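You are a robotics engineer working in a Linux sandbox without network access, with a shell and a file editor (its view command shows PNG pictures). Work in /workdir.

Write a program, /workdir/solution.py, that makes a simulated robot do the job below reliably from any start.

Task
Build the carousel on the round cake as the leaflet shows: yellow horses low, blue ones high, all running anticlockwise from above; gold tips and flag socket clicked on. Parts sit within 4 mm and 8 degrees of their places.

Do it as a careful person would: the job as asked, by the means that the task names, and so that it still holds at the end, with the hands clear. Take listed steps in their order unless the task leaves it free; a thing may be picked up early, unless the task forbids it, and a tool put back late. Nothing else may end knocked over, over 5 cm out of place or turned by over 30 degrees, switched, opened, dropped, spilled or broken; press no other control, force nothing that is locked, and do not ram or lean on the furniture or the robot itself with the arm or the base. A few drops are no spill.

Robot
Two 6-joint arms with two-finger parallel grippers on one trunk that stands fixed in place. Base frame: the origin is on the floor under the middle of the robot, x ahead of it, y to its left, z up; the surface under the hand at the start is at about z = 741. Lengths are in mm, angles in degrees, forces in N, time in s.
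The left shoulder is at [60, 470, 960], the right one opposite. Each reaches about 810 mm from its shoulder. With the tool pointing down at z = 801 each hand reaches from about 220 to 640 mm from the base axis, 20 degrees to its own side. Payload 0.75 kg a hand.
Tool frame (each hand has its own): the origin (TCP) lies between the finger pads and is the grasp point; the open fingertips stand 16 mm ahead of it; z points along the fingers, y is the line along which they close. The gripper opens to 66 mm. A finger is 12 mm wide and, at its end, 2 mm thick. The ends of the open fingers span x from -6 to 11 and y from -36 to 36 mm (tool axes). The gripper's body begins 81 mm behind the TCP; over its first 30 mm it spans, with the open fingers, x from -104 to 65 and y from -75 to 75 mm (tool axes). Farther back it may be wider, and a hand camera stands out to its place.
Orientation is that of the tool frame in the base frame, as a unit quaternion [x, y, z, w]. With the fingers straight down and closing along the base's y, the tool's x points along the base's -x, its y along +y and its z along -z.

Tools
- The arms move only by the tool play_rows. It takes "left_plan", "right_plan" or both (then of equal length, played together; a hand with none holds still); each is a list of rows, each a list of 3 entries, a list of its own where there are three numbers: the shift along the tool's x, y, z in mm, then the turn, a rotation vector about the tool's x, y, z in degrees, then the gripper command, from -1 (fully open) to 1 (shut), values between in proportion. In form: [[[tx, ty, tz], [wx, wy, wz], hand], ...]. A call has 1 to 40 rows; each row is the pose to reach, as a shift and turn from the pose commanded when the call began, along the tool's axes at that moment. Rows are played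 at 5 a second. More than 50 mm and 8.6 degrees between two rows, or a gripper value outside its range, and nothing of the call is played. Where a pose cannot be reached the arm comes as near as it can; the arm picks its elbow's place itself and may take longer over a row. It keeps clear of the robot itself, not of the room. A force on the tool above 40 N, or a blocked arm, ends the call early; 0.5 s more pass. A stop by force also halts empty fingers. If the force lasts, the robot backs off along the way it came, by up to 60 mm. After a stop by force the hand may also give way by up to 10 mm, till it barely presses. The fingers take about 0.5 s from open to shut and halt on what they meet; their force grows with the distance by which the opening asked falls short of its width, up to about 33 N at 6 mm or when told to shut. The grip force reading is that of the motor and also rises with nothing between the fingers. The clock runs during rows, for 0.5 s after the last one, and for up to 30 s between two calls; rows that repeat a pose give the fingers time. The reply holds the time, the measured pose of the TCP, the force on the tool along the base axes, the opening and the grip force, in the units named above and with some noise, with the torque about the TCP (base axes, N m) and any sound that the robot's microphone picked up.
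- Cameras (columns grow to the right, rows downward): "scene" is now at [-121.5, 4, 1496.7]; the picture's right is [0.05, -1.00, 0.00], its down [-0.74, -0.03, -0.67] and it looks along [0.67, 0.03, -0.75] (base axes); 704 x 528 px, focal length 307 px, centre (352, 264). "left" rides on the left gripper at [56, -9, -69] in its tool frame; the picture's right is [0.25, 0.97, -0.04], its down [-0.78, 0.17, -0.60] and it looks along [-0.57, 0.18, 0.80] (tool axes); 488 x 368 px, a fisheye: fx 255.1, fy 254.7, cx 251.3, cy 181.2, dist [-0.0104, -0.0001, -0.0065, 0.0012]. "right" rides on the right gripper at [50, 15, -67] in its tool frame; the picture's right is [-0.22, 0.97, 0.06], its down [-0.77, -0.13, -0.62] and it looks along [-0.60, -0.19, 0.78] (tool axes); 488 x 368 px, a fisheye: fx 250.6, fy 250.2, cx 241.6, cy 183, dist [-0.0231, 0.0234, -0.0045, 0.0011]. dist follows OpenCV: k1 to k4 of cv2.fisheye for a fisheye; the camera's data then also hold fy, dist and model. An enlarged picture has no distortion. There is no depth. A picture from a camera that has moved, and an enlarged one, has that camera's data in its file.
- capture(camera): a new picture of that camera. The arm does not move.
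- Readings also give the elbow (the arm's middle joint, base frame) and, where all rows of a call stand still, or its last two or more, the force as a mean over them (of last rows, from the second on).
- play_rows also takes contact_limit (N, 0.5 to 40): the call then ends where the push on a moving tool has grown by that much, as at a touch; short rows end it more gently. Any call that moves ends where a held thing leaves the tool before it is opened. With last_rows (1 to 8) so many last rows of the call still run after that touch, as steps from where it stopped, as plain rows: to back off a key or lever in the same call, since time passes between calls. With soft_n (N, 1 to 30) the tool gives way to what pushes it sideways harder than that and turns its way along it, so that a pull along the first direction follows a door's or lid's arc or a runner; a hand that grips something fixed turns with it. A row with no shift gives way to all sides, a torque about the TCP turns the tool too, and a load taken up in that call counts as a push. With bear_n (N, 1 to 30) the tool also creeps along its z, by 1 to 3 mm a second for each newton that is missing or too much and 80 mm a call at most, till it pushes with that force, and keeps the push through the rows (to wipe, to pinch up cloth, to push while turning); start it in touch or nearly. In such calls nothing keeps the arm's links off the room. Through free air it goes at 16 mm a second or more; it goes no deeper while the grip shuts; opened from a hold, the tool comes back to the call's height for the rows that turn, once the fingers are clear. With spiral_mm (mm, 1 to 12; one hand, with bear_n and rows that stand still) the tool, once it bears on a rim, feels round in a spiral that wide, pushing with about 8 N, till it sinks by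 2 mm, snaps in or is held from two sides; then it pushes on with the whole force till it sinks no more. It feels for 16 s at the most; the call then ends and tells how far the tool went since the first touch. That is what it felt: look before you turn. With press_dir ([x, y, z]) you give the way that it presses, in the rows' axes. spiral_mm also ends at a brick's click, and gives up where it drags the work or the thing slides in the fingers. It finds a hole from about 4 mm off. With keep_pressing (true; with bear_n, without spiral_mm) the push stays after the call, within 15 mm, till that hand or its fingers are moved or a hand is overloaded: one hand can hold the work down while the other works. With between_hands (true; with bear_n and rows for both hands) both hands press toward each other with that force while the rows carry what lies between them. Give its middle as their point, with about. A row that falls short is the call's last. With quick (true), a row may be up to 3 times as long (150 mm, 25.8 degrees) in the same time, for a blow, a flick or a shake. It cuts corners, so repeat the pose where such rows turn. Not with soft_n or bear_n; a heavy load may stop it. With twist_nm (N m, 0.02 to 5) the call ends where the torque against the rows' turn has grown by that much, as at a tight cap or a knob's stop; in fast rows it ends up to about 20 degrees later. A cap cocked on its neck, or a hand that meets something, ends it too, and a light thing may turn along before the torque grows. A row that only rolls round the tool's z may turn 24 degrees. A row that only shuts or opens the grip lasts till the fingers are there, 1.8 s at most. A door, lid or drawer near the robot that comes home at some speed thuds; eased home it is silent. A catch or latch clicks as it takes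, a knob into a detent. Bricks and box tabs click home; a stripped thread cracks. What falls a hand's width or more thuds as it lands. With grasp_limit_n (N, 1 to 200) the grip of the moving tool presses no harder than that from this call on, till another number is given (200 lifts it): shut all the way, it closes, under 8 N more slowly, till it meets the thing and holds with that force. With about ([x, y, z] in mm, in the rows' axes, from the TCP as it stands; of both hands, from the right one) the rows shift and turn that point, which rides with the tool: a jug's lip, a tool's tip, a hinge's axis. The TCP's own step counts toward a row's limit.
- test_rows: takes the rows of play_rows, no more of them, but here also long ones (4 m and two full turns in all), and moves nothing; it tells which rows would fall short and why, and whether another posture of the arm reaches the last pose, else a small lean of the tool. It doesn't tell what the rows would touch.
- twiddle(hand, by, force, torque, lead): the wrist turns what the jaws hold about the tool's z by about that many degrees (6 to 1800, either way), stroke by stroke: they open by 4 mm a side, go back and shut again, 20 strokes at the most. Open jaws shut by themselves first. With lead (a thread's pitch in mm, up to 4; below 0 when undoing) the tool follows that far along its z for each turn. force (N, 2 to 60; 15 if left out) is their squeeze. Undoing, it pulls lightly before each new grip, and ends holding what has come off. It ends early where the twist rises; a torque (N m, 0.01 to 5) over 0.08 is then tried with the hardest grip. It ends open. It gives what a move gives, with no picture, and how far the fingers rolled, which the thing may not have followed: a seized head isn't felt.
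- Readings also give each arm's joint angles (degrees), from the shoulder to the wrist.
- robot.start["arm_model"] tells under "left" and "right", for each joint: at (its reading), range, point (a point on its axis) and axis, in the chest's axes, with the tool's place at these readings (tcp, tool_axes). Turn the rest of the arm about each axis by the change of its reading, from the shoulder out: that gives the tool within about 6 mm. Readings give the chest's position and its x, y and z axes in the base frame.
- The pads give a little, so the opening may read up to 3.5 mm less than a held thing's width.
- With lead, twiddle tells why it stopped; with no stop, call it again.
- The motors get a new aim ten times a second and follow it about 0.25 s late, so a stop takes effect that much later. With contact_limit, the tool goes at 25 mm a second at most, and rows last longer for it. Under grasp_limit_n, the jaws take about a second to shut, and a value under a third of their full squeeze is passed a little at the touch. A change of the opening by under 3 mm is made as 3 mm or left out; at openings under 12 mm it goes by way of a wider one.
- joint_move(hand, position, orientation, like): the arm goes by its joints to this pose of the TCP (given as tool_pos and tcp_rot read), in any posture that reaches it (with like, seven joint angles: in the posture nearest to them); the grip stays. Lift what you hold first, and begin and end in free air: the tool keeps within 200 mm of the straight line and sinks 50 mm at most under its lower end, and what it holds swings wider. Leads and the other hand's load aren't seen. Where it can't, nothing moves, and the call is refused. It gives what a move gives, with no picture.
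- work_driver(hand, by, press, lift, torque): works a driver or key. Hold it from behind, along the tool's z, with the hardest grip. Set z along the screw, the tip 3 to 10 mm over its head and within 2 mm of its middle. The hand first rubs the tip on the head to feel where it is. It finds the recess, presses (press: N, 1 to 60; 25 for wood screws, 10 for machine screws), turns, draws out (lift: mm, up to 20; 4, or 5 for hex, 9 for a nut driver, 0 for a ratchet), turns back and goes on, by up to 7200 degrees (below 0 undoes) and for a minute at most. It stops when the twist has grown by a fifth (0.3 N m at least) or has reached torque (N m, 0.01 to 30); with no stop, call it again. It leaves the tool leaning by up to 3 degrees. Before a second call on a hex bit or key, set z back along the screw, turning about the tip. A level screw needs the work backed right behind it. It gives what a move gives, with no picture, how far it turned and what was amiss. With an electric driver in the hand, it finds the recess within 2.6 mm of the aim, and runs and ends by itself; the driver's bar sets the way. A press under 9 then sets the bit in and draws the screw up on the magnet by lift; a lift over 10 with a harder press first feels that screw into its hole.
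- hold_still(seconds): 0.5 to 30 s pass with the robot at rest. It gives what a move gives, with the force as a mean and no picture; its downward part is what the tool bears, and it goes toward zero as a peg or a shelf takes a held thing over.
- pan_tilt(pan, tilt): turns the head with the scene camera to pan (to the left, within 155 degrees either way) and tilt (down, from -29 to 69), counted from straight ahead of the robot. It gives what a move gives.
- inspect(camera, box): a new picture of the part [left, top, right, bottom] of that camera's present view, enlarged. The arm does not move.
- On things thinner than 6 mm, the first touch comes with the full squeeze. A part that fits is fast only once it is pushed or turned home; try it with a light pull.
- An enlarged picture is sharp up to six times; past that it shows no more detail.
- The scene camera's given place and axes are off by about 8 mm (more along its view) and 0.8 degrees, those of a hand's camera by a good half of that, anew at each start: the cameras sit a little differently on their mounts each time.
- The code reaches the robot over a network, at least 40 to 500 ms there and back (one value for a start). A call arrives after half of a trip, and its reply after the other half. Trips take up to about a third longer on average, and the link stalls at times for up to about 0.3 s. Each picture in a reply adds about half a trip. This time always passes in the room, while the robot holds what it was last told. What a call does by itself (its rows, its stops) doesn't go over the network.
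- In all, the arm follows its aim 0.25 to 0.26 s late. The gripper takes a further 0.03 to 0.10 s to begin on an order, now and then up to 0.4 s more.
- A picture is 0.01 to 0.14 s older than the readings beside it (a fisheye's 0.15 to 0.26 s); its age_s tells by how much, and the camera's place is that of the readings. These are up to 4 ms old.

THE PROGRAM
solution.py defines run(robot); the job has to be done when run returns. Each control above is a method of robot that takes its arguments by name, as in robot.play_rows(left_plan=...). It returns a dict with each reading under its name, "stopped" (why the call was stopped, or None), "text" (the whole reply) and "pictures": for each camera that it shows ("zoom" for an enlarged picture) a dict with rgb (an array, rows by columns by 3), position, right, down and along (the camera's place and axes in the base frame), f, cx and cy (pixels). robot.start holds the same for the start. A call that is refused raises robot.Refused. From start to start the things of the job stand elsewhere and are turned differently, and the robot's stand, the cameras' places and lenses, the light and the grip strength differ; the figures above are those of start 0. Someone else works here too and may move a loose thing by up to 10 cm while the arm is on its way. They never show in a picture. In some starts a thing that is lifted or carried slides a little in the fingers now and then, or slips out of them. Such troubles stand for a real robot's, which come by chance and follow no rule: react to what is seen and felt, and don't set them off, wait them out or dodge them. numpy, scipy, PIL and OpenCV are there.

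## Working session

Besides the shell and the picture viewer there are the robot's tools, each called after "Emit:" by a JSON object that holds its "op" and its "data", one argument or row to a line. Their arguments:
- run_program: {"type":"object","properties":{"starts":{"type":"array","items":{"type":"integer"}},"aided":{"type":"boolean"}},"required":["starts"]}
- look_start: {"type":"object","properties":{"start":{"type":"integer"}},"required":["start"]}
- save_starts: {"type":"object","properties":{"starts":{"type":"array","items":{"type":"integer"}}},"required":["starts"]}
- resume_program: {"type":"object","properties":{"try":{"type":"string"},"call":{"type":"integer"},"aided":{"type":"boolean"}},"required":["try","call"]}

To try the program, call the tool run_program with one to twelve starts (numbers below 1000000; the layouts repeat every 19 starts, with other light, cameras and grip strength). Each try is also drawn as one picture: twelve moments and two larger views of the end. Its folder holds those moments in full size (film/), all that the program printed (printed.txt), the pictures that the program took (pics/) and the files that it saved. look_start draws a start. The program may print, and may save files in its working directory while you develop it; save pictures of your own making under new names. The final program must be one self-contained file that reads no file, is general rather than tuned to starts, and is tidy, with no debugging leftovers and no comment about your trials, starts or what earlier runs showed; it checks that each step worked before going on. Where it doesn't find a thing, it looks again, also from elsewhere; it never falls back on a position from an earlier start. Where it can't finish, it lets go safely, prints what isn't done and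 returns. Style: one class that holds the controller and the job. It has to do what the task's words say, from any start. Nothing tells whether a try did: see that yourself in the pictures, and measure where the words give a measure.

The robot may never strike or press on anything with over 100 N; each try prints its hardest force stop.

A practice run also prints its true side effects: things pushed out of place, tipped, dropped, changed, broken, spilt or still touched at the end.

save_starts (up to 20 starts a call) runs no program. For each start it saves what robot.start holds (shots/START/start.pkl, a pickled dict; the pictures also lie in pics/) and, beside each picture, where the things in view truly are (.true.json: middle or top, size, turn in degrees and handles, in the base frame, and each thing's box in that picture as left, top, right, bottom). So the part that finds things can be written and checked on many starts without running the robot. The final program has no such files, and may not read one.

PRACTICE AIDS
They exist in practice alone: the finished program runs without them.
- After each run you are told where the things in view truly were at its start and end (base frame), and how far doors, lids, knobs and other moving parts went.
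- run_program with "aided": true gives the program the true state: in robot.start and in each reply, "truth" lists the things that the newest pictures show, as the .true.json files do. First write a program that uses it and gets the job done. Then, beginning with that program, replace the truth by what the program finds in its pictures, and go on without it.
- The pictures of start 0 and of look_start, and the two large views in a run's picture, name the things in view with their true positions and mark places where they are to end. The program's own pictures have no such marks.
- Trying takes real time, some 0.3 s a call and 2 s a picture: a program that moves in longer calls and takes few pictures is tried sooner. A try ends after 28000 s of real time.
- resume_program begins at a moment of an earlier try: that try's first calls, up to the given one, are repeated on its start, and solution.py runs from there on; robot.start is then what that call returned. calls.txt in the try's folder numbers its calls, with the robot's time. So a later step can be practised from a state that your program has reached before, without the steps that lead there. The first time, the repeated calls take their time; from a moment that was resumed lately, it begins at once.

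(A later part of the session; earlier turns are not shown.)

```bash
cd /workdir; python3 -c "
import json,pickle
for s in range(19):
    print('== start',s)
    seen={}
    for c in ['scene','left','right']:
        d=json.load(open(f'shots/{s}/pics/000_{c}.true.json'))
        for t in d['things']:
            seen[(t['name'],tuple(t['centre']))]=t
    if s<3:
      for k,t in sorted(seen.items()):
        print({a:b for a,b in t.items() if a!='box'})
    else:
      for k,t in sorted(seen.items()):
        print(t['name'],t['centre'],t['size'],t['yaw'],t['tilt'],end=' | ')
      print()
d=pickle.load(open('shots/0/start.pkl','rb'))
for k,v in d.items():
    if k!='pictures': print(k,v)
print({k:list(v.keys()) for k,v in d['pictures'].items()})
"
```

```text
== start 0
{'name': 'carousel canopy', 'centre': [571.0, -260.0, 786.0], 'size': [152.0, 152.0, 42.0], 'yaw': 77.0, 'tilt': 0, 'foot_top_z': [765.0, 807.0]}
{'name': 'carousel pole', 'centre': [512.0, 506.0, 818.0], 'size': [6.0, 6.0, 143.0], 'yaw': -80.0, 'tilt': 2, 'foot_top_z': [746.0, 889.0]}
{'name': 'carousel pole', 'centre': [523.0, 446.0, 818.0], 'size': [6.0, 6.0, 143.0], 'yaw': -80.0, 'tilt': 3, 'foot_top_z': [746.0, 889.0]}
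{'name': 'carousel pole', 'centre': [533.0, 390.0, 818.0], 'size': [6.0, 6.0, 143.0], 'yaw': -80.0, 'tilt': 3, 'foot_top_z': [746.0, 889.0]}
{'name': 'carousel pole', 'centre': [537.0, 337.0, 818.0], 'size': [6.0, 6.0, 143.0], 'yaw': -80.0, 'tilt': 3, 'foot_top_z': [746.0, 889.0]}
{'name': 'round mint cake', 'centre': [489.0, 93.0, 779.0], 'size': [232.0, 232.0, 77.0], 'yaw': 83.0, 'tilt': 0, 'foot_top_z': [741.0, 818.0]}
{'name': 'short spacer', 'centre': [442.0, 383.0, 772.0], 'size': [16.0, 16.0, 13.0], 'yaw': 142.0, 'tilt': 0, 'foot_top_z': [765.0, 779.0]}
{'name': 'short spacer', 'centre': [466.0, 427.0, 772.0], 'size': [16.0, 16.0, 13.0], 'yaw': -29.0, 'tilt': 0, 'foot_top_z': [765.0, 779.0]}
{'name': 'striped column', 'centre': [442.0, -189.0, 836.0], 'size': [27.0, 27.0, 180.0], 'yaw': 117.0, 'tilt': 0, 'foot_top_z': [746.0, 926.0]}
{'name': 'sugar flag', 'centre': [457.0, -354.0, 773.0], 'size': [22.0, 5.0, 53.0], 'yaw': -85.0, 'tilt': 3, 'foot_top_z': [746.0, 800.0]}
{'name': 'sugar horse', 'centre': [318.0, 433.0, 788.0], 'size': [62.0, 12.0, 44.0], 'yaw': 75.0, 'tilt': 0, 'foot_top_z': [765.0, 810.0]}
{'name': 'sugar horse', 'centre': [337.0, 332.0, 788.0], 'size': [62.0, 12.0, 44.0], 'yaw': -50.0, 'tilt': 0, 'foot_top_z': [765.0, 810.0]}
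{'name': 'sugar horse', 'centre': [395.0, 324.0, 788.0], 'size': [62.0, 12.0, 44.0], 'yaw': -50.0, 'tilt': 0, 'foot_top_z': [765.0, 810.0]}
{'name': 'sugar horse', 'centre': [395.0, 431.0, 788.0], 'size': [62.0, 12.0, 44.0], 'yaw': 153.0, 'tilt': 0, 'foot_top_z': [765.0, 810.0]}
{'name': 'tall spacer', 'centre': [456.0, 323.0, 782.0], 'size': [16.0, 16.0, 32.0], 'yaw': 118.0, 'tilt': 0, 'foot_top_z': [765.0, 798.0]}
{'name': 'tall spacer', 'centre': [466.0, 486.0, 782.0], 'size': [16.0, 16.0, 32.0], 'yaw': 106.0, 'tilt': 0, 'foot_top_z': [765.0, 798.0]}
== start 1
{'name': 'carousel canopy', 'centre': [548.0, -369.0, 776.0], 'size': [151.0, 151.0, 41.0], 'yaw': -67.0, 'tilt': 0, 'foot_top_z': [756.0, 797.0]}
{'name': 'carousel pole', 'centre': [570.0, 88.0, 807.0], 'size': [6.0, 6.0, 141.0], 'yaw': -115.0, 'tilt': 2, 'foot_top_z': [737.0, 878.0]}
{'name': 'carousel pole', 'centre': [597.0, 134.0, 807.0], 'size': [6.0, 6.0, 141.0], 'yaw': -132.0, 'tilt': 4, 'foot_top_z': [737.0, 878.0]}
{'name': 'carousel pole', 'centre': [618.0, 190.0, 807.0], 'size': [6.0, 6.0, 141.0], 'yaw': -153.0, 'tilt': 2, 'foot_top_z': [737.0, 878.0]}
{'name': 'carousel pole', 'centre': [646.0, 241.0, 807.0], 'size': [6.0, 6.0, 141.0], 'yaw': -115.0, 'tilt': 3, 'foot_top_z': [737.0, 878.0]}
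{'name': 'round mint cake', 'centre': [458.0, -52.0, 769.0], 'size': [230.0, 230.0, 76.0], 'yaw': 98.0, 'tilt': 0, 'foot_top_z': [731.0, 807.0]}
{'name': 'short spacer', 'centre': [515.0, 143.0, 762.0], 'size': [16.0, 16.0, 13.0], 'yaw': -107.0, 'tilt': 0, 'foot_top_z': [756.0, 769.0]}
{'name': 'short spacer', 'centre': [559.0, 239.0, 762.0], 'size': [16.0, 16.0, 13.0], 'yaw': 2.0, 'tilt': 0, 'foot_top_z': [756.0, 769.0]}
{'name': 'striped column', 'centre': [467.0, -253.0, 826.0], 'size': [26.0, 26.0, 178.0], 'yaw': 116.0, 'tilt': 0, 'foot_top_z': [737.0, 915.0]}
{'name': 'sugar flag', 'centre': [401.0, -403.0, 763.0], 'size': [22.0, 5.0, 53.0], 'yaw': -111.0, 'tilt': 3, 'foot_top_z': [736.0, 790.0]}
{'name': 'sugar horse', 'centre': [378.0, 189.0, 778.0], 'size': [61.0, 12.0, 44.0], 'yaw': 97.0, 'tilt': 0, 'foot_top_z': [756.0, 799.0]}
{'name': 'sugar horse', 'centre': [439.0, 187.0, 778.0], 'size': [61.0, 12.0, 44.0], 'yaw': -135.0, 'tilt': 0, 'foot_top_z': [756.0, 799.0]}
{'name': 'sugar horse', 'centre': [456.0, 303.0, 778.0], 'size': [61.0, 12.0, 44.0], 'yaw': -118.0, 'tilt': 0, 'foot_top_z': [756.0, 799.0]}
{'name': 'sugar horse', 'centre': [512.0, 290.0, 778.0], 'size': [61.0, 12.0, 44.0], 'yaw': -62.0, 'tilt': 0, 'foot_top_z': [756.0, 799.0]}
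{'name': 'tall spacer', 'centre': [520.0, 106.0, 772.0], 'size': [16.0, 16.0, 32.0], 'yaw': -135.0, 'tilt': 0, 'foot_top_z': [756.0, 788.0]}
{'name': 'tall spacer', 'centre': [568.0, 289.0, 772.0], 'size': [16.0, 16.0, 32.0], 'yaw': 26.0, 'tilt': 0, 'foot_top_z': [756.0, 788.0]}
== start 2
{'name': 'carousel canopy', 'centre': [490.0, -250.0, 788.0], 'size': [154.0, 154.0, 42.0], 'yaw': -102.0, 'tilt': 0, 'foot_top_z': [767.0, 809.0]}
{'name': 'carousel pole', 'centre': [464.0, 460.0, 820.0], 'size': [6.0, 6.0, 144.0], 'yaw': -76.0, 'tilt': 2, 'foot_top_z': [747.0, 892.0]}
{'name': 'carousel pole', 'centre': [478.0, 404.0, 820.0], 'size': [6.0, 6.0, 144.0], 'yaw': -76.0, 'tilt': 2, 'foot_top_z': [747.0, 892.0]}
{'name': 'carousel pole', 'centre': [493.0, 348.0, 820.0], 'size': [6.0, 6.0, 144.0], 'yaw': -76.0, 'tilt': 2, 'foot_top_z': [747.0, 892.0]}
{'name': 'carousel pole', 'centre': [507.0, 292.0, 820.0], 'size': [6.0, 6.0, 144.0], 'yaw': -72.0, 'tilt': 3, 'foot_top_z': [747.0, 892.0]}
{'name': 'round mint cake', 'centre': [391.0, 51.0, 781.0], 'size': [235.0, 235.0, 78.0], 'yaw': -75.0, 'tilt': 0, 'foot_top_z': [742.0, 819.0]}
{'name': 'short spacer', 'centre': [390.0, 371.0, 773.0], 'size': [16.0, 16.0, 13.0], 'yaw': 17.0, 'tilt': 0, 'foot_top_z': [767.0, 780.0]}
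{'name': 'short spacer', 'centre': [423.0, 308.0, 773.0], 'size': [16.0, 16.0, 13.0], 'yaw': 148.0, 'tilt': 0, 'foot_top_z': [767.0, 780.0]}
{'name': 'striped column', 'centre': [375.0, -213.0, 838.0], 'size': [27.0, 27.0, 182.0], 'yaw': -177.0, 'tilt': 0, 'foot_top_z': [747.0, 929.0]}
{'name': 'sugar flag', 'centre': [405.0, -377.0, 774.0], 'size': [22.0, 5.0, 54.0], 'yaw': -83.0, 'tilt': 3, 'foot_top_z': [747.0, 802.0]}
{'name': 'sugar horse', 'centre': [259.0, 380.0, 789.0], 'size': [62.0, 13.0, 45.0], 'yaw': -152.0, 'tilt': 0, 'foot_top_z': [767.0, 812.0]}
{'name': 'sugar horse', 'centre': [290.0, 289.0, 789.0], 'size': [62.0, 13.0, 45.0], 'yaw': 130.0, 'tilt': 0, 'foot_top_z': [767.0, 812.0]}
{'name': 'sugar horse', 'centre': [349.0, 395.0, 789.0], 'size': [62.0, 13.0, 45.0], 'yaw': -142.0, 'tilt': 0, 'foot_top_z': [767.0, 812.0]}
{'name': 'sugar horse', 'centre': [357.0, 285.0, 789.0], 'size': [62.0, 13.0, 45.0], 'yaw': 166.0, 'tilt': 0, 'foot_top_z': [767.0, 812.0]}
{'name': 'tall spacer', 'centre': [382.0, 436.0, 783.0], 'size': [16.0, 16.0, 33.0], 'yaw': -58.0, 'tilt': 0, 'foot_top_z': [767.0, 799.0]}
{'name': 'tall spacer', 'centre': [444.0, 283.0, 783.0], 'size': [16.0, 16.0, 33.0], 'yaw': 100.0, 'tilt': 0, 'foot_top_z': [767.0, 799.0]}
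== start 3
carousel canopy [469.0, -315.0, 791.0] [160.0, 160.0, 44.0] 147.0 0 | carousel pole [590.0, 166.0, 824.0] [6.0, 6.0, 150.0] -115.0 3 | carousel pole [618.0, 219.0, 824.0] [6.0, 6.0, 150.0] -147.0 2 | carousel pole [645.0, 268.0, 824.0] [6.0, 6.0, 150.0] -116.0 3 | carousel pole [672.0, 326.0, 824.0] [6.0, 6.0, 150.0] -115.0 3 | round mint cake [437.0, 11.0, 784.0] [244.0, 244.0, 81.0] -3.0 0 | short spacer [530.0, 265.0, 776.0] [17.0, 17.0, 14.0] -104.0 0 | short spacer [587.0, 299.0, 776.0] [17.0, 17.0, 14.0] 50.0 0 | striped column [370.0, -214.0, 844.0] [28.0, 28.0, 189.0] -46.0 0 | sugar flag [345.0, -386.0, 777.0] [23.0, 5.0, 56.0] -83.0 5 | sugar horse [411.0, 258.0, 793.0] [65.0, 13.0, 46.0] -43.0 0 | sugar horse [462.0, 373.0, 793.0] [65.0, 13.0, 46.0] -103.0 0 | sugar horse [473.0, 276.0, 793.0] [65.0, 13.0, 46.0] -146.0 0 | sugar horse [519.0, 385.0, 793.0] [65.0, 13.0, 46.0] -147.0 0 | tall spacer [521.0, 178.0, 786.0] [17.0, 17.0, 34.0] 6.0 0 | tall spacer [619.0, 350.0, 786.0] [17.0, 17.0, 34.0] 10.0 0 | 
== start 4
carousel canopy [444.0, -346.0, 791.0] [151.0, 151.0, 41.0] 79.0 0 | carousel pole [570.0, 165.0, 822.0] [6.0, 6.0, 141.0] -114.0 3 | carousel pole [594.0, 216.0, 822.0] [6.0, 6.0, 141.0] -115.0 3 | carousel pole [618.0, 267.0, 822.0] [6.0, 6.0, 141.0] -115.0 2 | carousel pole [643.0, 318.0, 822.0] [6.0, 6.0, 141.0] -108.0 3 | round mint cake [481.0, -22.0, 784.0] [230.0, 230.0, 76.0] -104.0 0 | short spacer [527.0, 264.0, 777.0] [16.0, 16.0, 13.0] -177.0 0 | short spacer [563.0, 277.0, 777.0] [16.0, 16.0, 13.0] -20.0 0 | striped column [355.0, -247.0, 841.0] [26.0, 26.0, 178.0] 95.0 0 | sugar flag [324.0, -407.0, 778.0] [22.0, 5.0, 53.0] -101.0 3 | sugar horse [389.0, 283.0, 793.0] [61.0, 12.0, 44.0] -167.0 0 | sugar horse [432.0, 372.0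, 793.0] [61.0, 12.0, 44.0] 166.0 0 | sugar horse [461.0, 243.0, 793.0] [61.0, 12.0, 44.0] -179.0 0 | sugar horse [501.0, 356.0, 793.0] [61.0, 12.0, 44.0] -61.0 0 | tall spacer [504.0, 209.0, 787.0] [16.0, 16.0, 32.0] 19.0 0 | tall spacer [554.0, 357.0, 787.0] [16.0, 16.0, 32.0] 31.0 0 | 
== start 5
carousel canopy [612.0, -290.0, 789.0] [155.0, 155.0, 43.0] 63.0 0 | carousel pole [630.0, 463.0, 821.0] [6.0, 6.0, 146.0] -97.0 4 | carousel pole [636.0, 406.0, 821.0] [6.0, 6.0, 146.0] -86.0 3 | carousel pole [640.0, 348.0, 821.0] [6.0, 6.0, 146.0] -86.0 3 | carousel pole [645.0, 290.0, 821.0] [6.0, 6.0, 146.0] -86.0 3 | round mint cake [467.0, 72.0, 782.0] [237.0, 237.0, 78.0] 118.0 0 | short spacer [544.0, 412.0, 775.0] [17.0, 17.0, 14.0] -175.0 0 | short spacer [568.0, 360.0, 775.0] [17.0, 17.0, 14.0] 101.0 0 | striped column [505.0, -203.0, 840.0] [27.0, 27.0, 184.0] 46.0 0 | sugar flag [472.0, -369.0, 775.0] [22.0, 5.0, 54.0] -96.0 3 | sugar horse [408.0, 320.0, 790.0] [63.0, 13.0, 45.0] -93.0 0 | sugar horse [419.0, 410.0, 790.0] [63.0, 13.0, 45.0] 167.0 0 | sugar horse [500.0, 398.0, 790.0] [63.0, 13.0, 45.0] 99.0 0 | sugar horse [505.0, 292.0, 790.0] [63.0, 13.0, 45.0] -9.0 0 | tall spacer [573.0, 273.0, 784.0] [17.0, 17.0, 33.0] 101.0 0 | tall spacer [575.0, 448.0, 784.0] [17.0, 17.0, 33.0] 11.0 0 | 
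== start 6
carousel canopy [566.0, -323.0, 779.0] [157.0, 157.0, 43.0] 39.0 0 | carousel pole [608.0, 423.0, 812.0] [6.0, 6.0, 148.0] -85.0 3 | carousel pole [613.0, 363.0, 812.0] [6.0, 6.0, 148.0] -108.0 4 | carousel pole [618.0, 305.0, 812.0] [6.0, 6.0, 148.0] -85.0 3 | carousel pole [624.0, 246.0, 812.0] [6.0, 6.0, 148.0] -106.0 4 | round mint cake [506.0, -32.0, 772.0] [240.0, 240.0, 80.0] -109.0 0 | short spacer [399.0, -224.0, 764.0] [17.0, 17.0, 14.0] 27.0 0 | short spacer [430.0, -402.0, 764.0] [17.0, 17.0, 14.0] -85.0 0 | striped column [460.0, -233.0, 831.0] [28.0, 28.0, 186.0] 167.0 0 | sugar flag [472.0, -403.0, 765.0] [23.0, 5.0, 55.0] -86.0 3 | sugar horse [370.0, 381.0, 780.0] [64.0, 13.0, 46.0] -110.0 0 | sugar horse [379.0, 277.0, 780.0] [64.0, 13.0, 46.0] -76.0 0 | sugar horse [452.0, 398.0, 780.0] [64.0, 13.0, 46.0] 166.0 0 | sugar horse [456.0, 281.0, 780.0] [64.0, 13.0, 46.0] 37.0 0 | tall spacer [537.0, 431.0, 774.0] [17.0, 17.0, 33.0] -175.0 0 | tall spacer [538.0, 249.0, 774.0] [17.0, 17.0, 33.0] -39.0 0 | 
== start 7
carousel canopy [549.0, -311.0, 777.0] [154.0, 154.0, 42.0] -148.0 0 | carousel pole [486.0, 275.0, 809.0] [6.0, 6.0, 144.0] -95.0 2 | carousel pole [492.0, 332.0, 809.0] [6.0, 6.0, 144.0] -95.0 2 | carousel pole [497.0, 390.0, 809.0] [6.0, 6.0, 144.0] -95.0 2 | carousel pole [503.0, 447.0, 809.0] [6.0, 6.0, 144.0] -95.0 2 | round mint cake [454.0, 42.0, 770.0] [235.0, 235.0, 78.0] -171.0 0 | short spacer [416.0, 359.0, 763.0] [16.0, 16.0, 13.0] 7.0 0 | short spacer [440.0, 388.0, 763.0] [16.0, 16.0, 13.0] 151.0 0 | striped column [425.0, -234.0, 828.0] [27.0, 27.0, 182.0] -93.0 0 | sugar flag [419.0, -401.0, 764.0] [22.0, 5.0, 54.0] -92.0 3 | sugar horse [278.0, 299.0, 779.0] [62.0, 13.0, 45.0] -14.0 0 | sugar horse [303.0, 434.0, 779.0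] [62.0, 13.0, 45.0] -43.0 0 | sugar horse [329.0, 326.0, 779.0] [62.0, 13.0, 45.0] 111.0 0 | sugar horse [363.0, 422.0, 779.0] [62.0, 13.0, 45.0] -94.0 0 | tall spacer [386.0, 282.0, 773.0] [16.0, 16.0, 33.0] -177.0 0 | tall spacer [422.0, 427.0, 773.0] [16.0, 16.0, 33.0] 57.0 0 | 
== start 8
carousel canopy [471.0, -335.0, 776.0] [151.0, 151.0, 41.0] -79.0 0 | carousel pole [639.0, 228.0, 807.0] [6.0, 6.0, 141.0] -90.0 3 | carousel pole [654.0, 282.0, 807.0] [6.0, 6.0, 141.0] -65.0 2 | carousel pole [663.0, 338.0, 807.0] [6.0, 6.0, 141.0] -72.0 3 | carousel pole [671.0, 396.0, 807.0] [6.0, 6.0, 141.0] -99.0 3 | round mint cake [510.0, -9.0, 769.0] [230.0, 230.0, 76.0] 178.0 0 | short spacer [569.0, 346.0, 762.0] [16.0, 16.0, 13.0] 170.0 0 | short spacer [594.0, 288.0, 762.0] [16.0, 16.0, 13.0] -141.0 0 | striped column [361.0, -254.0, 825.0] [26.0, 26.0, 178.0] 87.0 0 | sugar flag [345.0, -417.0, 762.0] [22.0, 5.0, 53.0] -83.0 4 | sugar horse [437.0, 288.0, 777.0] [61.0, 12.0, 44.0] -84.0 0 | sugar horse [466.0, 395.0, 777.0] [61.0, 12.0, 44.0] -94.0 0 | sugar horse [491.0, 269.0, 777.0] [61.0, 12.0, 44.0] 119.0 0 | sugar horse [509.0, 391.0, 777.0] [61.0, 12.0, 44.0] 79.0 0 | tall spacer [566.0, 263.0, 771.0] [16.0, 16.0, 32.0] -178.0 0 | tall spacer [580.0, 402.0, 771.0] [16.0, 16.0, 32.0] 155.0 0 | 
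== start 9
carousel canopy [548.0, -257.0, 778.0] [158.0, 158.0, 43.0] 170.0 0 | carousel pole [433.0, 489.0, 810.0] [6.0, 6.0, 148.0] -82.0 4 | carousel pole [461.0, 439.0, 811.0] [6.0, 6.0, 148.0] -61.0 2 | carousel pole [490.0, 387.0, 811.0] [6.0, 6.0, 148.0] -61.0 2 | carousel pole [518.0, 333.0, 810.0] [6.0, 6.0, 148.0] -80.0 4 | round mint cake [445.0, 80.0, 770.0] [241.0, 241.0, 80.0] -53.0 0 | short spacer [383.0, 422.0, 763.0] [17.0, 17.0, 14.0] 17.0 0 | short spacer [404.0, 340.0, 763.0] [17.0, 17.0, 14.0] 103.0 0 | striped column [428.0, -178.0, 830.0] [28.0, 28.0, 187.0] -79.0 0 | sugar flag [457.0, -348.0, 764.0] [23.0, 5.0, 55.0] -80.0 3 | sugar horse [238.0, 344.0, 779.0] [64.0, 13.0, 46.0] -67.0 0 | sugar horse [299.0, 396.0, 779.0] [64.0, 13.0, 46.0] 54.0 0 | sugar horse [311.0, 256.0, 779.0] [64.0, 13.0, 46.0] 67.0 0 | sugar horse [384.0, 279.0, 779.0] [64.0, 13.0, 46.0] 71.0 0 | tall spacer [360.0, 451.0, 773.0] [17.0, 17.0, 34.0] -5.0 0 | tall spacer [459.0, 289.0, 773.0] [17.0, 17.0, 34.0] -160.0 0 | 
== start 10
carousel canopy [571.0, -232.0, 795.0] [157.0, 157.0, 43.0] 16.0 0 | carousel pole [576.0, 325.0, 827.0] [6.0, 6.0, 147.0] -93.0 3 | carousel pole [577.0, 383.0, 827.0] [6.0, 6.0, 147.0] -89.0 2 | carousel pole [578.0, 443.0, 827.0] [6.0, 6.0, 147.0] -105.0 3 | carousel pole [579.0, 501.0, 827.0] [6.0, 6.0, 147.0] -61.0 2 | round mint cake [502.0, 51.0, 788.0] [239.0, 239.0, 79.0] -4.0 0 | short spacer [481.0, 435.0, 780.0] [17.0, 17.0, 14.0] 53.0 0 | short spacer [513.0, 379.0, 780.0] [17.0, 17.0, 14.0] -36.0 0 | striped column [449.0, -168.0, 847.0] [27.0, 27.0, 185.0] 164.0 0 | sugar flag [451.0, -338.0, 781.0] [23.0, 5.0, 55.0] -89.0 3 | sugar horse [357.0, 473.0, 796.0] [63.0, 13.0, 46.0] -3.0 0 | sugar horse [371.0, 357.0, 796.0] [63.0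, 13.0, 46.0] -127.0 0 | sugar horse [408.0, 459.0, 796.0] [63.0, 13.0, 46.0] -90.0 0 | sugar horse [425.0, 377.0, 796.0] [63.0, 13.0, 46.0] 66.0 0 | tall spacer [487.0, 349.0, 790.0] [17.0, 17.0, 33.0] 136.0 0 | tall spacer [514.0, 472.0, 790.0] [17.0, 17.0, 33.0] 127.0 0 | 
== start 11
carousel canopy [453.0, -341.0, 790.0] [151.0, 151.0, 42.0] -1.0 0 | carousel pole [543.0, 173.0, 822.0] [6.0, 6.0, 142.0] -98.0 4 | carousel pole [545.0, 342.0, 822.0] [6.0, 6.0, 142.0] -89.0 2 | carousel pole [547.0, 224.0, 822.0] [6.0, 6.0, 142.0] -89.0 3 | carousel pole [547.0, 281.0, 822.0] [6.0, 6.0, 142.0] -89.0 3 | round mint cake [428.0, -76.0, 783.0] [231.0, 231.0, 76.0] -12.0 0 | short spacer [271.0, -299.0, 776.0] [16.0, 16.0, 13.0] 101.0 0 | short spacer [451.0, 271.0, 776.0] [16.0, 16.0, 13.0] -65.0 0 | striped column [337.0, -275.0, 840.0] [26.0, 26.0, 179.0] 91.0 0 | sugar flag [359.0, -438.0, 777.0] [22.0, 5.0, 53.0] -82.0 3 | sugar horse [315.0, 187.0, 792.0] [61.0, 12.0, 44.0] -102.0 0 | sugar horse [345.0, 314.0, 792.0] [61.0, 12.0, 44.0] -68.0 0 | sugar horse [387.0, 329.0, 792.0] [61.0, 12.0, 44.0] -82.0 0 | sugar horse [397.0, 220.0, 792.0] [61.0, 12.0, 44.0] -166.0 0 | tall spacer [472.0, 322.0, 786.0] [16.0, 16.0, 32.0] 54.0 0 | tall spacer [481.0, 155.0, 786.0] [16.0, 16.0, 32.0] -155.0 0 | 
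== start 12
carousel canopy [563.0, -273.0, 781.0] [158.0, 158.0, 43.0] 124.0 0 | carousel pole [515.0, 481.0, 814.0] [6.0, 6.0, 148.0] -83.0 2 | carousel pole [521.0, 420.0, 814.0] [6.0, 6.0, 148.0] -104.0 4 | carousel pole [529.0, 363.0, 814.0] [6.0, 6.0, 148.0] -83.0 3 | carousel pole [536.0, 304.0, 814.0] [6.0, 6.0, 148.0] -83.0 3 | round mint cake [427.0, 48.0, 774.0] [241.0, 241.0, 80.0] 159.0 0 | short spacer [450.0, 330.0, 766.0] [17.0, 17.0, 14.0] 28.0 0 | short spacer [467.0, 415.0, 766.0] [17.0, 17.0, 14.0] -162.0 0 | striped column [448.0, -208.0, 833.0] [28.0, 28.0, 187.0] 169.0 0 | sugar flag [436.0, -380.0, 767.0] [23.0, 5.0, 55.0] -81.0 4 | sugar horse [312.0, 415.0, 782.0] [64.0, 13.0, 46.0] 98.0 0 | sugar horse [313.0, 293.0, 782.0] [64.0, 13.0, 46.0] -20.0 0 | sugar horse [369.0, 411.0, 782.0] [64.0, 13.0, 46.0] -50.0 0 | sugar horse [393.0, 305.0, 782.0] [64.0, 13.0, 46.0] 177.0 0 | tall spacer [442.0, 457.0, 776.0] [17.0, 17.0, 34.0] 17.0 0 | tall spacer [460.0, 275.0, 776.0] [17.0, 17.0, 34.0] 1.0 0 | 
== start 13
carousel canopy [521.0, -288.0, 784.0] [159.0, 159.0, 44.0] -59.0 0 | carousel pole [517.0, 224.0, 817.0] [6.0, 6.0, 149.0] -74.0 2 | carousel pole [539.0, 278.0, 817.0] [6.0, 6.0, 149.0] -107.0 2 | carousel pole [553.0, 340.0, 817.0] [6.0, 6.0, 149.0] -151.0 3 | carousel pole [576.0, 396.0, 817.0] [6.0, 6.0, 149.0] -82.0 4 | round mint cake [443.0, -8.0, 776.0] [243.0, 243.0, 80.0] -65.0 0 | short spacer [466.0, 346.0, 769.0] [17.0, 17.0, 14.0] -172.0 0 | short spacer [477.0, 311.0, 769.0] [17.0, 17.0, 14.0] -141.0 0 | striped column [429.0, -189.0, 836.0] [28.0, 28.0, 188.0] -40.0 0 | sugar flag [409.0, -360.0, 770.0] [23.0, 5.0, 56.0] -79.0 4 | sugar horse [300.0, 315.0, 785.0] [64.0, 13.0, 46.0] 116.0 0 | sugar horse [349.0, 431.0, 785.0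] [64.0, 13.0, 46.0] -40.0 0 | sugar horse [382.0, 308.0, 785.0] [64.0, 13.0, 46.0] -178.0 0 | sugar horse [442.0, 394.0, 785.0] [64.0, 13.0, 46.0] -142.0 0 | tall spacer [430.0, 231.0, 779.0] [17.0, 17.0, 34.0] 62.0 0 | tall spacer [509.0, 406.0, 779.0] [17.0, 17.0, 34.0] -48.0 0 | 
== start 14
carousel canopy [530.0, -324.0, 783.0] [153.0, 153.0, 42.0] 102.0 0 | carousel pole [504.0, 442.0, 815.0] [6.0, 6.0, 143.0] -82.0 2 | carousel pole [533.0, 393.0, 815.0] [6.0, 6.0, 143.0] -60.0 2 | carousel pole [560.0, 343.0, 815.0] [6.0, 6.0, 143.0] -55.0 3 | carousel pole [589.0, 294.0, 815.0] [6.0, 6.0, 143.0] -82.0 4 | round mint cake [450.0, 7.0, 776.0] [233.0, 233.0, 77.0] 168.0 0 | short spacer [335.0, -370.0, 769.0] [16.0, 16.0, 13.0] 177.0 0 | short spacer [370.0, -328.0, 769.0] [16.0, 16.0, 13.0] 5.0 0 | striped column [435.0, -228.0, 833.0] [27.0, 27.0, 181.0] 63.0 0 | sugar flag [411.0, -392.0, 770.0] [22.0, 5.0, 54.0] -102.0 3 | sugar horse [315.0, 328.0, 784.0] [62.0, 12.0, 44.0] 102.0 0 | sugar horse [389.0, 208.0, 784.0] [62.0, 12.0, 44.0] 93.0 0 | sugar horse [394.0, 344.0, 784.0] [62.0, 12.0, 44.0] -41.0 0 | sugar horse [472.0, 239.0, 784.0] [62.0, 12.0, 44.0] -128.0 0 | tall spacer [417.0, 404.0, 778.0] [16.0, 16.0, 32.0] 164.0 0 | tall spacer [527.0, 242.0, 778.0] [16.0, 16.0, 32.0] -31.0 0 | 
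== start 15
carousel canopy [597.0, -295.0, 793.0] [159.0, 159.0, 44.0] 117.0 0 | carousel pole [657.0, 401.0, 826.0] [6.0, 6.0, 149.0] -126.0 2 | carousel pole [660.0, 462.0, 826.0] [6.0, 6.0, 149.0] -66.0 4 | carousel pole [661.0, 281.0, 826.0] [6.0, 6.0, 149.0] -85.0 2 | carousel pole [664.0, 338.0, 826.0] [6.0, 6.0, 149.0] -88.0 3 | round mint cake [574.0, 4.0, 786.0] [243.0, 243.0, 80.0] -98.0 0 | short spacer [578.0, 381.0, 778.0] [17.0, 17.0, 14.0] -147.0 0 | short spacer [586.0, 337.0, 778.0] [17.0, 17.0, 14.0] -35.0 0 | striped column [466.0, -225.0, 845.0] [28.0, 28.0, 188.0] 61.0 0 | sugar flag [491.0, -396.0, 779.0] [23.0, 5.0, 56.0] -82.0 3 | sugar horse [438.0, 301.0, 795.0] [64.0, 13.0, 46.0] 81.0 0 | sugar horse [443.0, 397.0, 795.0] [64.0, 13.0, 46.0] -105.0 0 | sugar horse [507.0, 444.0, 795.0] [64.0, 13.0, 46.0] -28.0 0 | sugar horse [527.0, 303.0, 795.0] [64.0, 13.0, 46.0] -99.0 0 | tall spacer [583.0, 305.0, 788.0] [17.0, 17.0, 34.0] -98.0 0 | tall spacer [608.0, 442.0, 788.0] [17.0, 17.0, 34.0] 155.0 0 | 
== start 16
carousel canopy [481.0, -302.0, 783.0] [153.0, 153.0, 42.0] -54.0 0 | carousel pole [520.0, 452.0, 815.0] [6.0, 6.0, 144.0] -97.0 4 | carousel pole [528.0, 395.0, 815.0] [6.0, 6.0, 144.0] -82.0 3 | carousel pole [535.0, 333.0, 815.0] [6.0, 6.0, 144.0] -114.0 3 | carousel pole [547.0, 281.0, 815.0] [6.0, 6.0, 144.0] -55.0 2 | round mint cake [442.0, 17.0, 776.0] [234.0, 234.0, 77.0] 149.0 0 | short spacer [439.0, 377.0, 769.0] [16.0, 16.0, 13.0] -96.0 0 | short spacer [455.0, 337.0, 769.0] [16.0, 16.0, 13.0] 174.0 0 | striped column [375.0, -245.0, 834.0] [27.0, 27.0, 181.0] -166.0 0 | sugar flag [384.0, -411.0, 770.0] [22.0, 5.0, 54.0] -88.0 3 | sugar horse [310.0, 358.0, 785.0] [62.0, 12.0, 45.0] 112.0 0 | sugar horse [324.0, 287.0, 785.0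] [62.0, 12.0, 45.0] -156.0 0 | sugar horse [363.0, 384.0, 785.0] [62.0, 12.0, 45.0] -71.0 0 | sugar horse [411.0, 288.0, 785.0] [62.0, 12.0, 45.0] -59.0 0 | tall spacer [456.0, 415.0, 779.0] [16.0, 16.0, 33.0] -128.0 0 | tall spacer [479.0, 286.0, 779.0] [16.0, 16.0, 33.0] -2.0 0 | 
== start 17
carousel canopy [435.0, -370.0, 796.0] [157.0, 157.0, 43.0] 166.0 0 | carousel pole [596.0, 196.0, 829.0] [6.0, 6.0, 147.0] -107.0 2 | carousel pole [616.0, 251.0, 829.0] [6.0, 6.0, 147.0] -109.0 3 | carousel pole [634.0, 308.0, 829.0] [6.0, 6.0, 147.0] -95.0 3 | carousel pole [654.0, 362.0, 829.0] [6.0, 6.0, 147.0] -109.0 3 | round mint cake [388.0, 33.0, 789.0] [239.0, 239.0, 79.0] 61.0 0 | short spacer [534.0, 266.0, 782.0] [17.0, 17.0, 14.0] -116.0 0 | short spacer [534.0, 334.0, 782.0] [17.0, 17.0, 14.0] 153.0 0 | striped column [405.0, -226.0, 848.0] [27.0, 27.0, 185.0] -36.0 0 | sugar flag [311.0, -367.0, 783.0] [23.0, 5.0, 55.0] -124.0 3 | sugar horse [393.0, 304.0, 798.0] [63.0, 13.0, 46.0] 13.0 0 | sugar horse [425.0, 394.0, 798.0] [63.0, 13.0, 46.0] -42.0 0 | sugar horse [465.0, 270.0, 798.0] [63.0, 13.0, 46.0] -52.0 0 | sugar horse [492.0, 383.0, 798.0] [63.0, 13.0, 46.0] -76.0 0 | tall spacer [509.0, 234.0, 791.0] [17.0, 17.0, 33.0] 177.0 0 | tall spacer [592.0, 375.0, 791.0] [17.0, 17.0, 33.0] 114.0 0 | 
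== start 18
carousel canopy [533.0, -366.0, 785.0] [159.0, 159.0, 44.0] 123.0 0 | carousel pole [613.0, 147.0, 818.0] [6.0, 6.0, 149.0] -92.0 3 | carousel pole [620.0, 203.0, 818.0] [6.0, 6.0, 149.0] -119.0 3 | carousel pole [621.0, 262.0, 818.0] [6.0, 6.0, 149.0] -92.0 3 | carousel pole [623.0, 326.0, 818.0] [6.0, 6.0, 149.0] -92.0 3 | round mint cake [485.0, -72.0, 777.0] [243.0, 243.0, 80.0] 16.0 0 | short spacer [525.0, 277.0, 770.0] [17.0, 17.0, 14.0] 19.0 0 | short spacer [530.0, 189.0, 770.0] [17.0, 17.0, 14.0] -102.0 0 | striped column [407.0, -303.0, 837.0] [28.0, 28.0, 188.0] -164.0 0 | sugar flag [424.0, -475.0, 771.0] [23.0, 5.0, 56.0] -85.0 3 | sugar horse [387.0, 194.0, 786.0] [65.0, 13.0, 46.0] -17.0 0 | sugar horse [387.0, 290.0, 786.0] [65.0, 13.0, 46.0] 5.0 0 | sugar horse [468.0, 311.0, 786.0] [65.0, 13.0, 46.0] -134.0 0 | sugar horse [471.0, 194.0, 786.0] [65.0, 13.0, 46.0] -162.0 0 | tall spacer [522.0, 131.0, 780.0] [17.0, 17.0, 34.0] 0.0 0 | tall spacer [525.0, 338.0, 780.0] [17.0, 17.0, 34.0] -52.0 0 | 
stopped None
text t: 0.0
left_tool_pos: [352.6, 305.0, 1106.9]
left_tcp_rot: [0.001, 1.0, 0.005, -0.01]
left_contact_force: [0.2, 0.0, 0.9]
left_ft_torque: [-0.05, -0.06, 0.02]
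left_grip_width: 65.9
left_gripper_force: 0.1
left_joint angles: [29.4, -3.0, 0.0, 84.6, 0.0, 99.7, 29.3]
left_elbow: [98.0, 449.0, 1262.9]
right_tool_pos: [285.5, -36.2, 1046.4]
right_tcp_rot: [-0.004, 1.0, -0.011, -0.006]
right_contact_force: [0.7, -0.5, -0.4]
right_ft_torque: [0.03, -0.01, -0.03]
right_grip_width: 65.9
right_gripper_force: 0.0
right_joint angles: [62.6, 29.4, 0.0, 50.3, 0.1, 101.9, 62.1]
right_elbow: [151.8, -293.0, 1192.0]
chest position: [-0.1, -0.1, 960.0]
chest axes: [[1.0, 0.0, 0.0], [0.0, 1.0, 0.0], [0.0, 0.0, 1.0]]
head pan, tilt: [2.7, 48.2]
t 0.0
left_tool_pos [352.6, 305.0, 1106.9]
left_tcp_rot [0.001, 1.0, 0.005, -0.01]
left_contact_force [0.2, 0.0, 0.9]
left_ft_torque [-0.05, -0.06, 0.02]
left_grip_width 65.9
left_gripper_force 0.1
left_joint angles [29.4, -3.0, 0.0, 84.6, 0.0, 99.7, 29.3]
left_elbow [98.0, 449.0, 1262.9]
right_tool_pos [285.5, -36.2, 1046.4]
right_tcp_rot [-0.004, 1.0, -0.011, -0.006]
right_contact_force [0.7, -0.5, -0.4]
right_ft_torque [0.03, -0.01, -0.03]
right_grip_width 65.9
right_gripper_force 0.0
right_joint angles [62.6, 29.4, 0.0, 50.3, 0.1, 101.9, 62.1]
right_elbow [151.8, -293.0, 1192.0]
chest position [-0.1, -0.1, 960.0]
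chest axes [[1.0, 0.0, 0.0], [0.0, 1.0, 0.0], [0.0, 0.0, 1.0]]
head pan, tilt [2.7, 48.2]
arm_model {'left': {'at': [29.4, -3.02, 0.01, 84.61, -0.01, 99.69, 29.26], 'range': [[-175.0, 175.0], [-104.0, 70.0], [0.0, 0.0], [2.0, 178.0], [-175.0, 175.0], [-105.0, 126.0], [-175.0, 175.0]], 'point': [[60.0, 470.0, -48.1], [60.0, 470.0, 0.0], [60.0, 470.0, 0.0], [98.1, 448.6, 302.7], [270.4, 351.4, 332.0], [356.6, 302.8, 346.6], [354.6, 304.0, 241.9]], 'axis': [[0.0, 0.0, -1.0], [0.491, 0.8712, 0.0], [0.0, 0.0, 0.0], [0.491, 0.8712, 0.0], [-0.8618, 0.4857, -0.1462], [0.4909, 0.8712, 0.0002], [0.0194, -0.0112, 0.9998]], 'slides': [False, False, False, False, False, False, False], 'tcp': [352.8, 305.1, 146.9], 'tool_axes': [[-0.9998, 0.0017, 0.0186], [0.0019, 0.9999, 0.0112], [-0.0186, 0.0112, -0.9998]]}, 'right': {'at': [62.55, 29.37, 0.0, 50.28, 0.05, 101.86, 62.12], 'range': [[-175.0, 175.0], [-104.0, 70.0], [0.0, 0.0], [2.0, 178.0], [-175.0, 175.0], [-105.0, 126.0], [-175.0, 175.0]], 'point': [[60.0, -470.0, -48.0], [60.0, -470.0, 0.0], [60.0, -470.0, 0.0], [151.7, -293.4, 232.2], [242.4, -118.8, 268.2], [287.8, -31.5, 286.2], [286.4, -33.9, 181.4]], 'axis': [[0.0, 0.0, 1.0], [-0.8874, 0.4609, 0.0], [0.0, 0.0, 0.0], [-0.8874, 0.4609, 0.0], [0.4534, 0.873, 0.1797], [-0.8875, 0.4608, 0.0009], [-0.0129, -0.023, -0.9997]], 'slides': [False, False, False, False, False, False, False], 'tcp': [285.3, -36.1, 86.5], 'tool_axes': [[-0.9999, -0.0068, 0.0123], [-0.0071, 0.9997, -0.0229], [-0.0121, -0.023, -0.9997]]}}
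{'scene': ['position', 'right', 'down', 'along', 'f', 'cx', 'cy', 'age_s', 'rgb'], 'right': ['position', 'right', 'down', 'along', 'f', 'cx', 'cy', 'fy', 'dist', 'model', 'age_s', 'rgb'], 'left': ['position', 'right', 'down', 'along', 'f', 'cx', 'cy', 'fy', 'dist', 'model', 'age_s', 'rgb']}
```

```bash
cd /workdir; cat > solution.py <<'EOF'
import numpy as np
from PIL import Image
def run(robot):
    r=robot.joint_move(hand="right", position=[250,-350,1100], orientation=[0,1,0,0])
    print(r['text'])
    print(list(r.keys()))
    r=robot.capture(camera="scene")
    print(r['text'])
    for i,box in enumerate([[262,140,402,245],[266,142,336,195],[330,142,400,195],[266,190,336,243],[330,190,400,243],[290,235,390,310],[400,228,520,318],[170,225,300,330],[410,230,480,283],[430,265,500,318]]):
        r=robot.inspect(camera="scene", box=box)
        p=r['pictures']['zoom']
        print(r['text'], {k:v for k,v in p.items() if k!='rgb'}, p['rgb'].shape)
EOF
```

```text
(no output)
```

Emit:
{"op": "run_program", "data": {
  "starts": [0],
  "aided": true
}}

```text
start 0: the program ran to its end; ended at 4 s after 12 calls; force stops 0; side effects: none; picture: runs/002_start0/film.png
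truly, at the start (base frame, mm): round mint cake middle [489.0, 93.0, 779.0], turned 83.0 degrees; striped column middle [442.0, -189.0, 836.0], turned 117.0 degrees; carousel pole middle [512.0, 506.0, 818.0], turned -80.0 degrees; short spacer middle [466.0, 427.0, 772.0], turned -29.0 degrees; sugar horse middle [395.0, 431.0, 788.0], turned 153.0 degrees; carousel pole middle [523.0, 446.0, 818.0], turned -80.0 degrees; tall spacer middle [466.0, 486.0, 782.0], turned 106.0 degrees; sugar horse middle [318.0, 433.0, 788.0], turned 75.0 degrees; carousel pole middle [533.0, 390.0, 818.0], turned -80.0 degrees; short spacer middle [442.0, 383.0, 772.0], turned 142.0 degrees; sugar horse middle [337.0, 332.0, 788.0], turned -50.0 degrees; carousel pole middle [537.0, 337.0, 818.0], turned -80.0 degrees; tall spacer middle [456.0, 323.0, 782.0], turned 118.0 degrees; sugar horse middle [395.0, 324.0, 788.0], turned -50.0 degrees; carousel canopy middle [571.0, -260.0, 786.0], turned 77.0 degrees; sugar flag middle [457.0, -354.0, 773.0], turned -85.0 degrees
truly, at the end (base frame, mm): round mint cake middle [489.0, 93.0, 779.0], turned 83.0 degrees; striped column middle [442.0, -189.0, 836.0], turned 117.0 degrees; carousel pole middle [512.0, 506.0, 818.0], turned -80.0 degrees; short spacer middle [466.0, 427.0, 772.0], turned -29.0 degrees; sugar horse middle [395.0, 431.0, 788.0], turned 153.0 degrees; carousel pole middle [523.0, 446.0, 818.0], turned -80.0 degrees; tall spacer middle [466.0, 486.0, 782.0], turned 106.0 degrees; sugar horse middle [318.0, 433.0, 788.0], turned 75.0 degrees; carousel pole middle [533.0, 390.0, 818.0], turned -80.0 degrees; short spacer middle [442.0, 383.0, 772.0], turned 142.0 degrees; sugar horse middle [337.0, 332.0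, 788.0], turned -50.0 degrees; carousel pole middle [537.0, 337.0, 818.0], turned -80.0 degrees; tall spacer middle [456.0, 323.0, 782.0], turned 118.0 degrees; sugar horse middle [395.0, 324.0, 788.0], turned -50.0 degrees; carousel canopy middle [571.0, -260.0, 786.0], turned 77.0 degrees; sugar flag middle [457.0, -354.0, 773.0], turned -85.0 degrees
, -0.0349, -0.6662]), 'along': array([ 0.6654,  0.0311, -0.7458]), 'f': 3060.0, 'cx': 860.1, 'cy': 1215.4, 'age_s': 0.049} (528, 704, 3)
9.96 times; it has an f, cx and cy of its own {'position': array([-121.6,    4. , 1496.7]), 'right': array([ 0.0467, -0.9989,  0.    ]), 'down': array([-0.745 , -0.0349, -0.6662]), 'along': array([ 0.6654,  0.0311, -0.7458]), 'f': 3060.0, 'cx': 222.5, 'cy': 1215.4, 'age_s': 0.03} (528, 704, 3)
9.96 times; it has an f, cx and cy of its own {'position': array([-121.5,    4. , 1496.7]), 'right': array([ 0.0467, -0.9989,  0.    ]), 'down': array([-0.745 , -0.0349, -0.6662]), 'along': array([ 0.6654,  0.0311, -0.7458]), 'f': 3060.0, 'cx': 860.1, 'cy': 737.2, 'age_s': 0.054} (528, 704, 3)
9.96 times; it has an f, cx and cy of its own {'position': array([-121.5,    4. , 1496.7]), 'right': array([ 0.0467, -0.9989,  0.    ]), 'down': array([-0.745 , -0.0349, -0.6662]), 'along': array([ 0.6654,  0.0311, -0.7458]), 'f': 3060.0, 'cx': 222.5, 'cy': 737.2, 'age_s': 0.024} (528, 704, 3)
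7.04 times; it has an f, cx and cy of its own {'position': array([-121.5,    4. , 1496.7]), 'right': array([ 0.0467, -0.9989,  0.    ]), 'down': array([-0.745 , -0.0349, -0.6662]), 'along': array([ 0.6654,  0.0311, -0.7458]), 'f': 2162.4, 'cx': 436.5, 'cy': 204.2, 'age_s': 0.028} (528, 704, 3)
5.87 times; it has an f, cx and cy of its own {'position': array([-121.5,    4. , 1496.7]), 'right': array([ 0.0467, -0.9989,  0.    ]), 'down': array([-0.745 , -0.0349, -0.6662]), 'along': array([ 0.6654,  0.0311, -0.7458]), 'f': 1802.0, 'cx': -281.6, 'cy': 211.2, 'age_s': 0.032} (528, 704, 3)
5.03 times; it has an f, cx and cy of its own {'position': array([-121.5,    4. , 1496.7]), 'right': array([ 0.0467, -0.9989,  0.    ]), 'down': array([-0.745 , -0.0349, -0.6662]), 'along': array([ 0.6654,  0.0311, -0.7458]), 'f': 1544.5, 'cx': 940.3, 'cy': 196.1, 'age_s': 0.026} (528, 704, 3)
9.96 times; it has an f, cx and cy of its own {'position': array([-121.5,    4. , 1496.7]), 'right': array([ 0.0467, -0.9989,  0.    ]), 'down': array([-0.745 , -0.0349, -0.6662]), 'along': array([ 0.6654,  0.0311, -0.7458]), 'f': 3060.0, 'cx': -574.5, 'cy': 338.7, 'age_s': 0.029} (528, 704, 3)
9.96 times; it has an f, cx and cy of its own {'position': array([-121.5,    4. , 1496.7]), 'right': array([ 0.0467, -0.9989,  0.    ]), 'down': array([-0.745 , -0.0349, -0.6662]), 'along': array([ 0.6654,  0.0311, -0.7458]), 'f': 3060.0, 'cx': -773.7, 'cy': -10.0, 'age_s': 0.033} (528, 704, 3)
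```

```bash
cd /workdir; ls -R runs/002_start0 | head -60; head -c 2500 runs/002_start0/printed.txt; cat runs/002_start0/calls.txt
```

```text
runs/002_start0:
calls.txt
film
film.png
pics
printed.txt
solution.py

runs/002_start0/film:
00_0s.png
01_0s.png
02_0s.png
03_2s.png
04_2s.png
05_2s.png
06_2s.png
07_2s.png
08_2s.png
09_4s.png
10_4s.png
11_4s.png

runs/002_start0/pics:
000_left.json
000_left.png
000_right.json
000_right.png
000_scene.json
000_scene.png
002_scene.json
002_scene.png
003_zoom.json
003_zoom.png
004_zoom.json
004_zoom.png
005_zoom.json
005_zoom.png
006_zoom.json
006_zoom.png
007_zoom.json
007_zoom.png
008_zoom.json
008_zoom.png
009_zoom.json
009_zoom.png
010_zoom.json
010_zoom.png
011_zoom.json
011_zoom.png
012_zoom.json
012_zoom.png
t: 1.9
left_tool_pos: [352.7, 305.0, 1106.9]
left_tcp_rot: [0.001, 1.0, 0.006, -0.01]
left_contact_force: [0.6, 0.6, -0.5]
left_ft_torque: [-0.07, 0.06, -0.01]
left_grip_width: 65.9
left_gripper_force: 0.1
left_joint angles: [29.4, -3.0, 0.0, 84.6, 0.0, 99.7, 29.3]
left_elbow: [98.0, 449.0, 1262.9]
right_tool_pos: [250.9, -348.2, 1097.7]
right_tcp_rot: [-0.003, 1.0, -0.004, -0.005]
right_contact_force: [4.1, 4.6, 5.7]
right_ft_torque: [-0.14, 0.08, -0.09]
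right_grip_width: 65.9
right_gripper_force: 0.0
right_joint angles: [32.6, -24.1, 0.0, 106.6, 0.0, 98.3, 32.2]
right_elbow: [2.0, -507.0, 1258.0]
chest position: [-0.1, -0.1, 960.0]
chest axes: [[1.0, -0.0001, 0.0], [0.0001, 1.0, 0.0], [0.0, 0.0, 1.0]]
head pan, tilt: [2.7, 48.2]
['stopped', 'text', 't', 'left_tool_pos', 'left_tcp_rot', 'left_contact_force', 'left_ft_torque', 'left_grip_width', 'left_gripper_force', 'left_joint angles', 'left_elbow', 'right_tool_pos', 'right_tcp_rot', 'right_contact_force', 'right_ft_torque', 'right_grip_width', 'right_gripper_force', 'right_joint angles', 'right_elbow', 'chest position', 'chest axes', 'head pan, tilt', 'truth', 'pictures']
taken
5.03 times; it has an f, cx and cy of its own {'position': array([-121.6,    4. , 1496.7]), 'right': array([ 0.0467, -0.9989,  0.    ]), 'down': array([-0.745 , -0.0348, -0.6662]), 'along': array([ 0.6654,  0.0311, -0.7458]), 'f': 1544.5, 'cx': 452.6, 'cy': 623.5, 'age_s': 0.032} (528, 704, 3)
9.96 times; it has an f, cx and cy of its own {'position': array([-121.6,    4. , 1496.7]), 'right': array([ 0.0467, -0.9989,  0.    ]), 'down': array([-0.745 , -0.0349, -0.6662]), 'along': array([ 0.6654,  0.0311, -0.7458]), 'f': 3060.0, 'cx': 860.1, 'cy': 1215.4, 'age_s': 0.049} (528, 704, 3)
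9.96 times; it has an f, cx and cy of its own {'position': array([-121.6,    4. , 1496.7]), 'right': array([ 0.0467, -0.9989,  0.    ]), 'down': array([-0.745 , -0.0349, -0.6662]), 'along': array([ 0.6654,  0.0311, -0.7458]), 'f': 3060.0, 'cx': 222.5, 'cy': 1215.4, 'age_s': 0.03} (528, 704, 3)
9.96 times; it has an f, cx and cy of its own {'position': array([-121.5,    4. , 1496.7]), 'right': array([ 0.0467, -0.9989,  0.    ]), 'down': array([-0.745 , -0.0349, -0.6662]), 'along': array([ 0.6654,  0.0311, -0.7458]), 'f': 3060.0, 'cx': 860.1, 'cy': 737.2, 'age_s': 0.054} (528, 704, 3)
9.96 times; it has an f, cx and cy of its own {'position': array([-121.5,    4. , 1496.7]), 'right': array([ 0.0467, -0.9989,  0.    ]), 'down': array([-0.745 , -0.0349, 1 1.9 s joint_move
2 2.0 s capture
3 2.2 s inspect
4 2.4 s inspect
5 2.5 s inspect
6 2.7 s inspect
7 2.9 s inspect
8 3.1 s inspect
9 3.2 s inspect
10 3.4 s inspect
11 3.6 s inspect
12 3.8 s inspect
```

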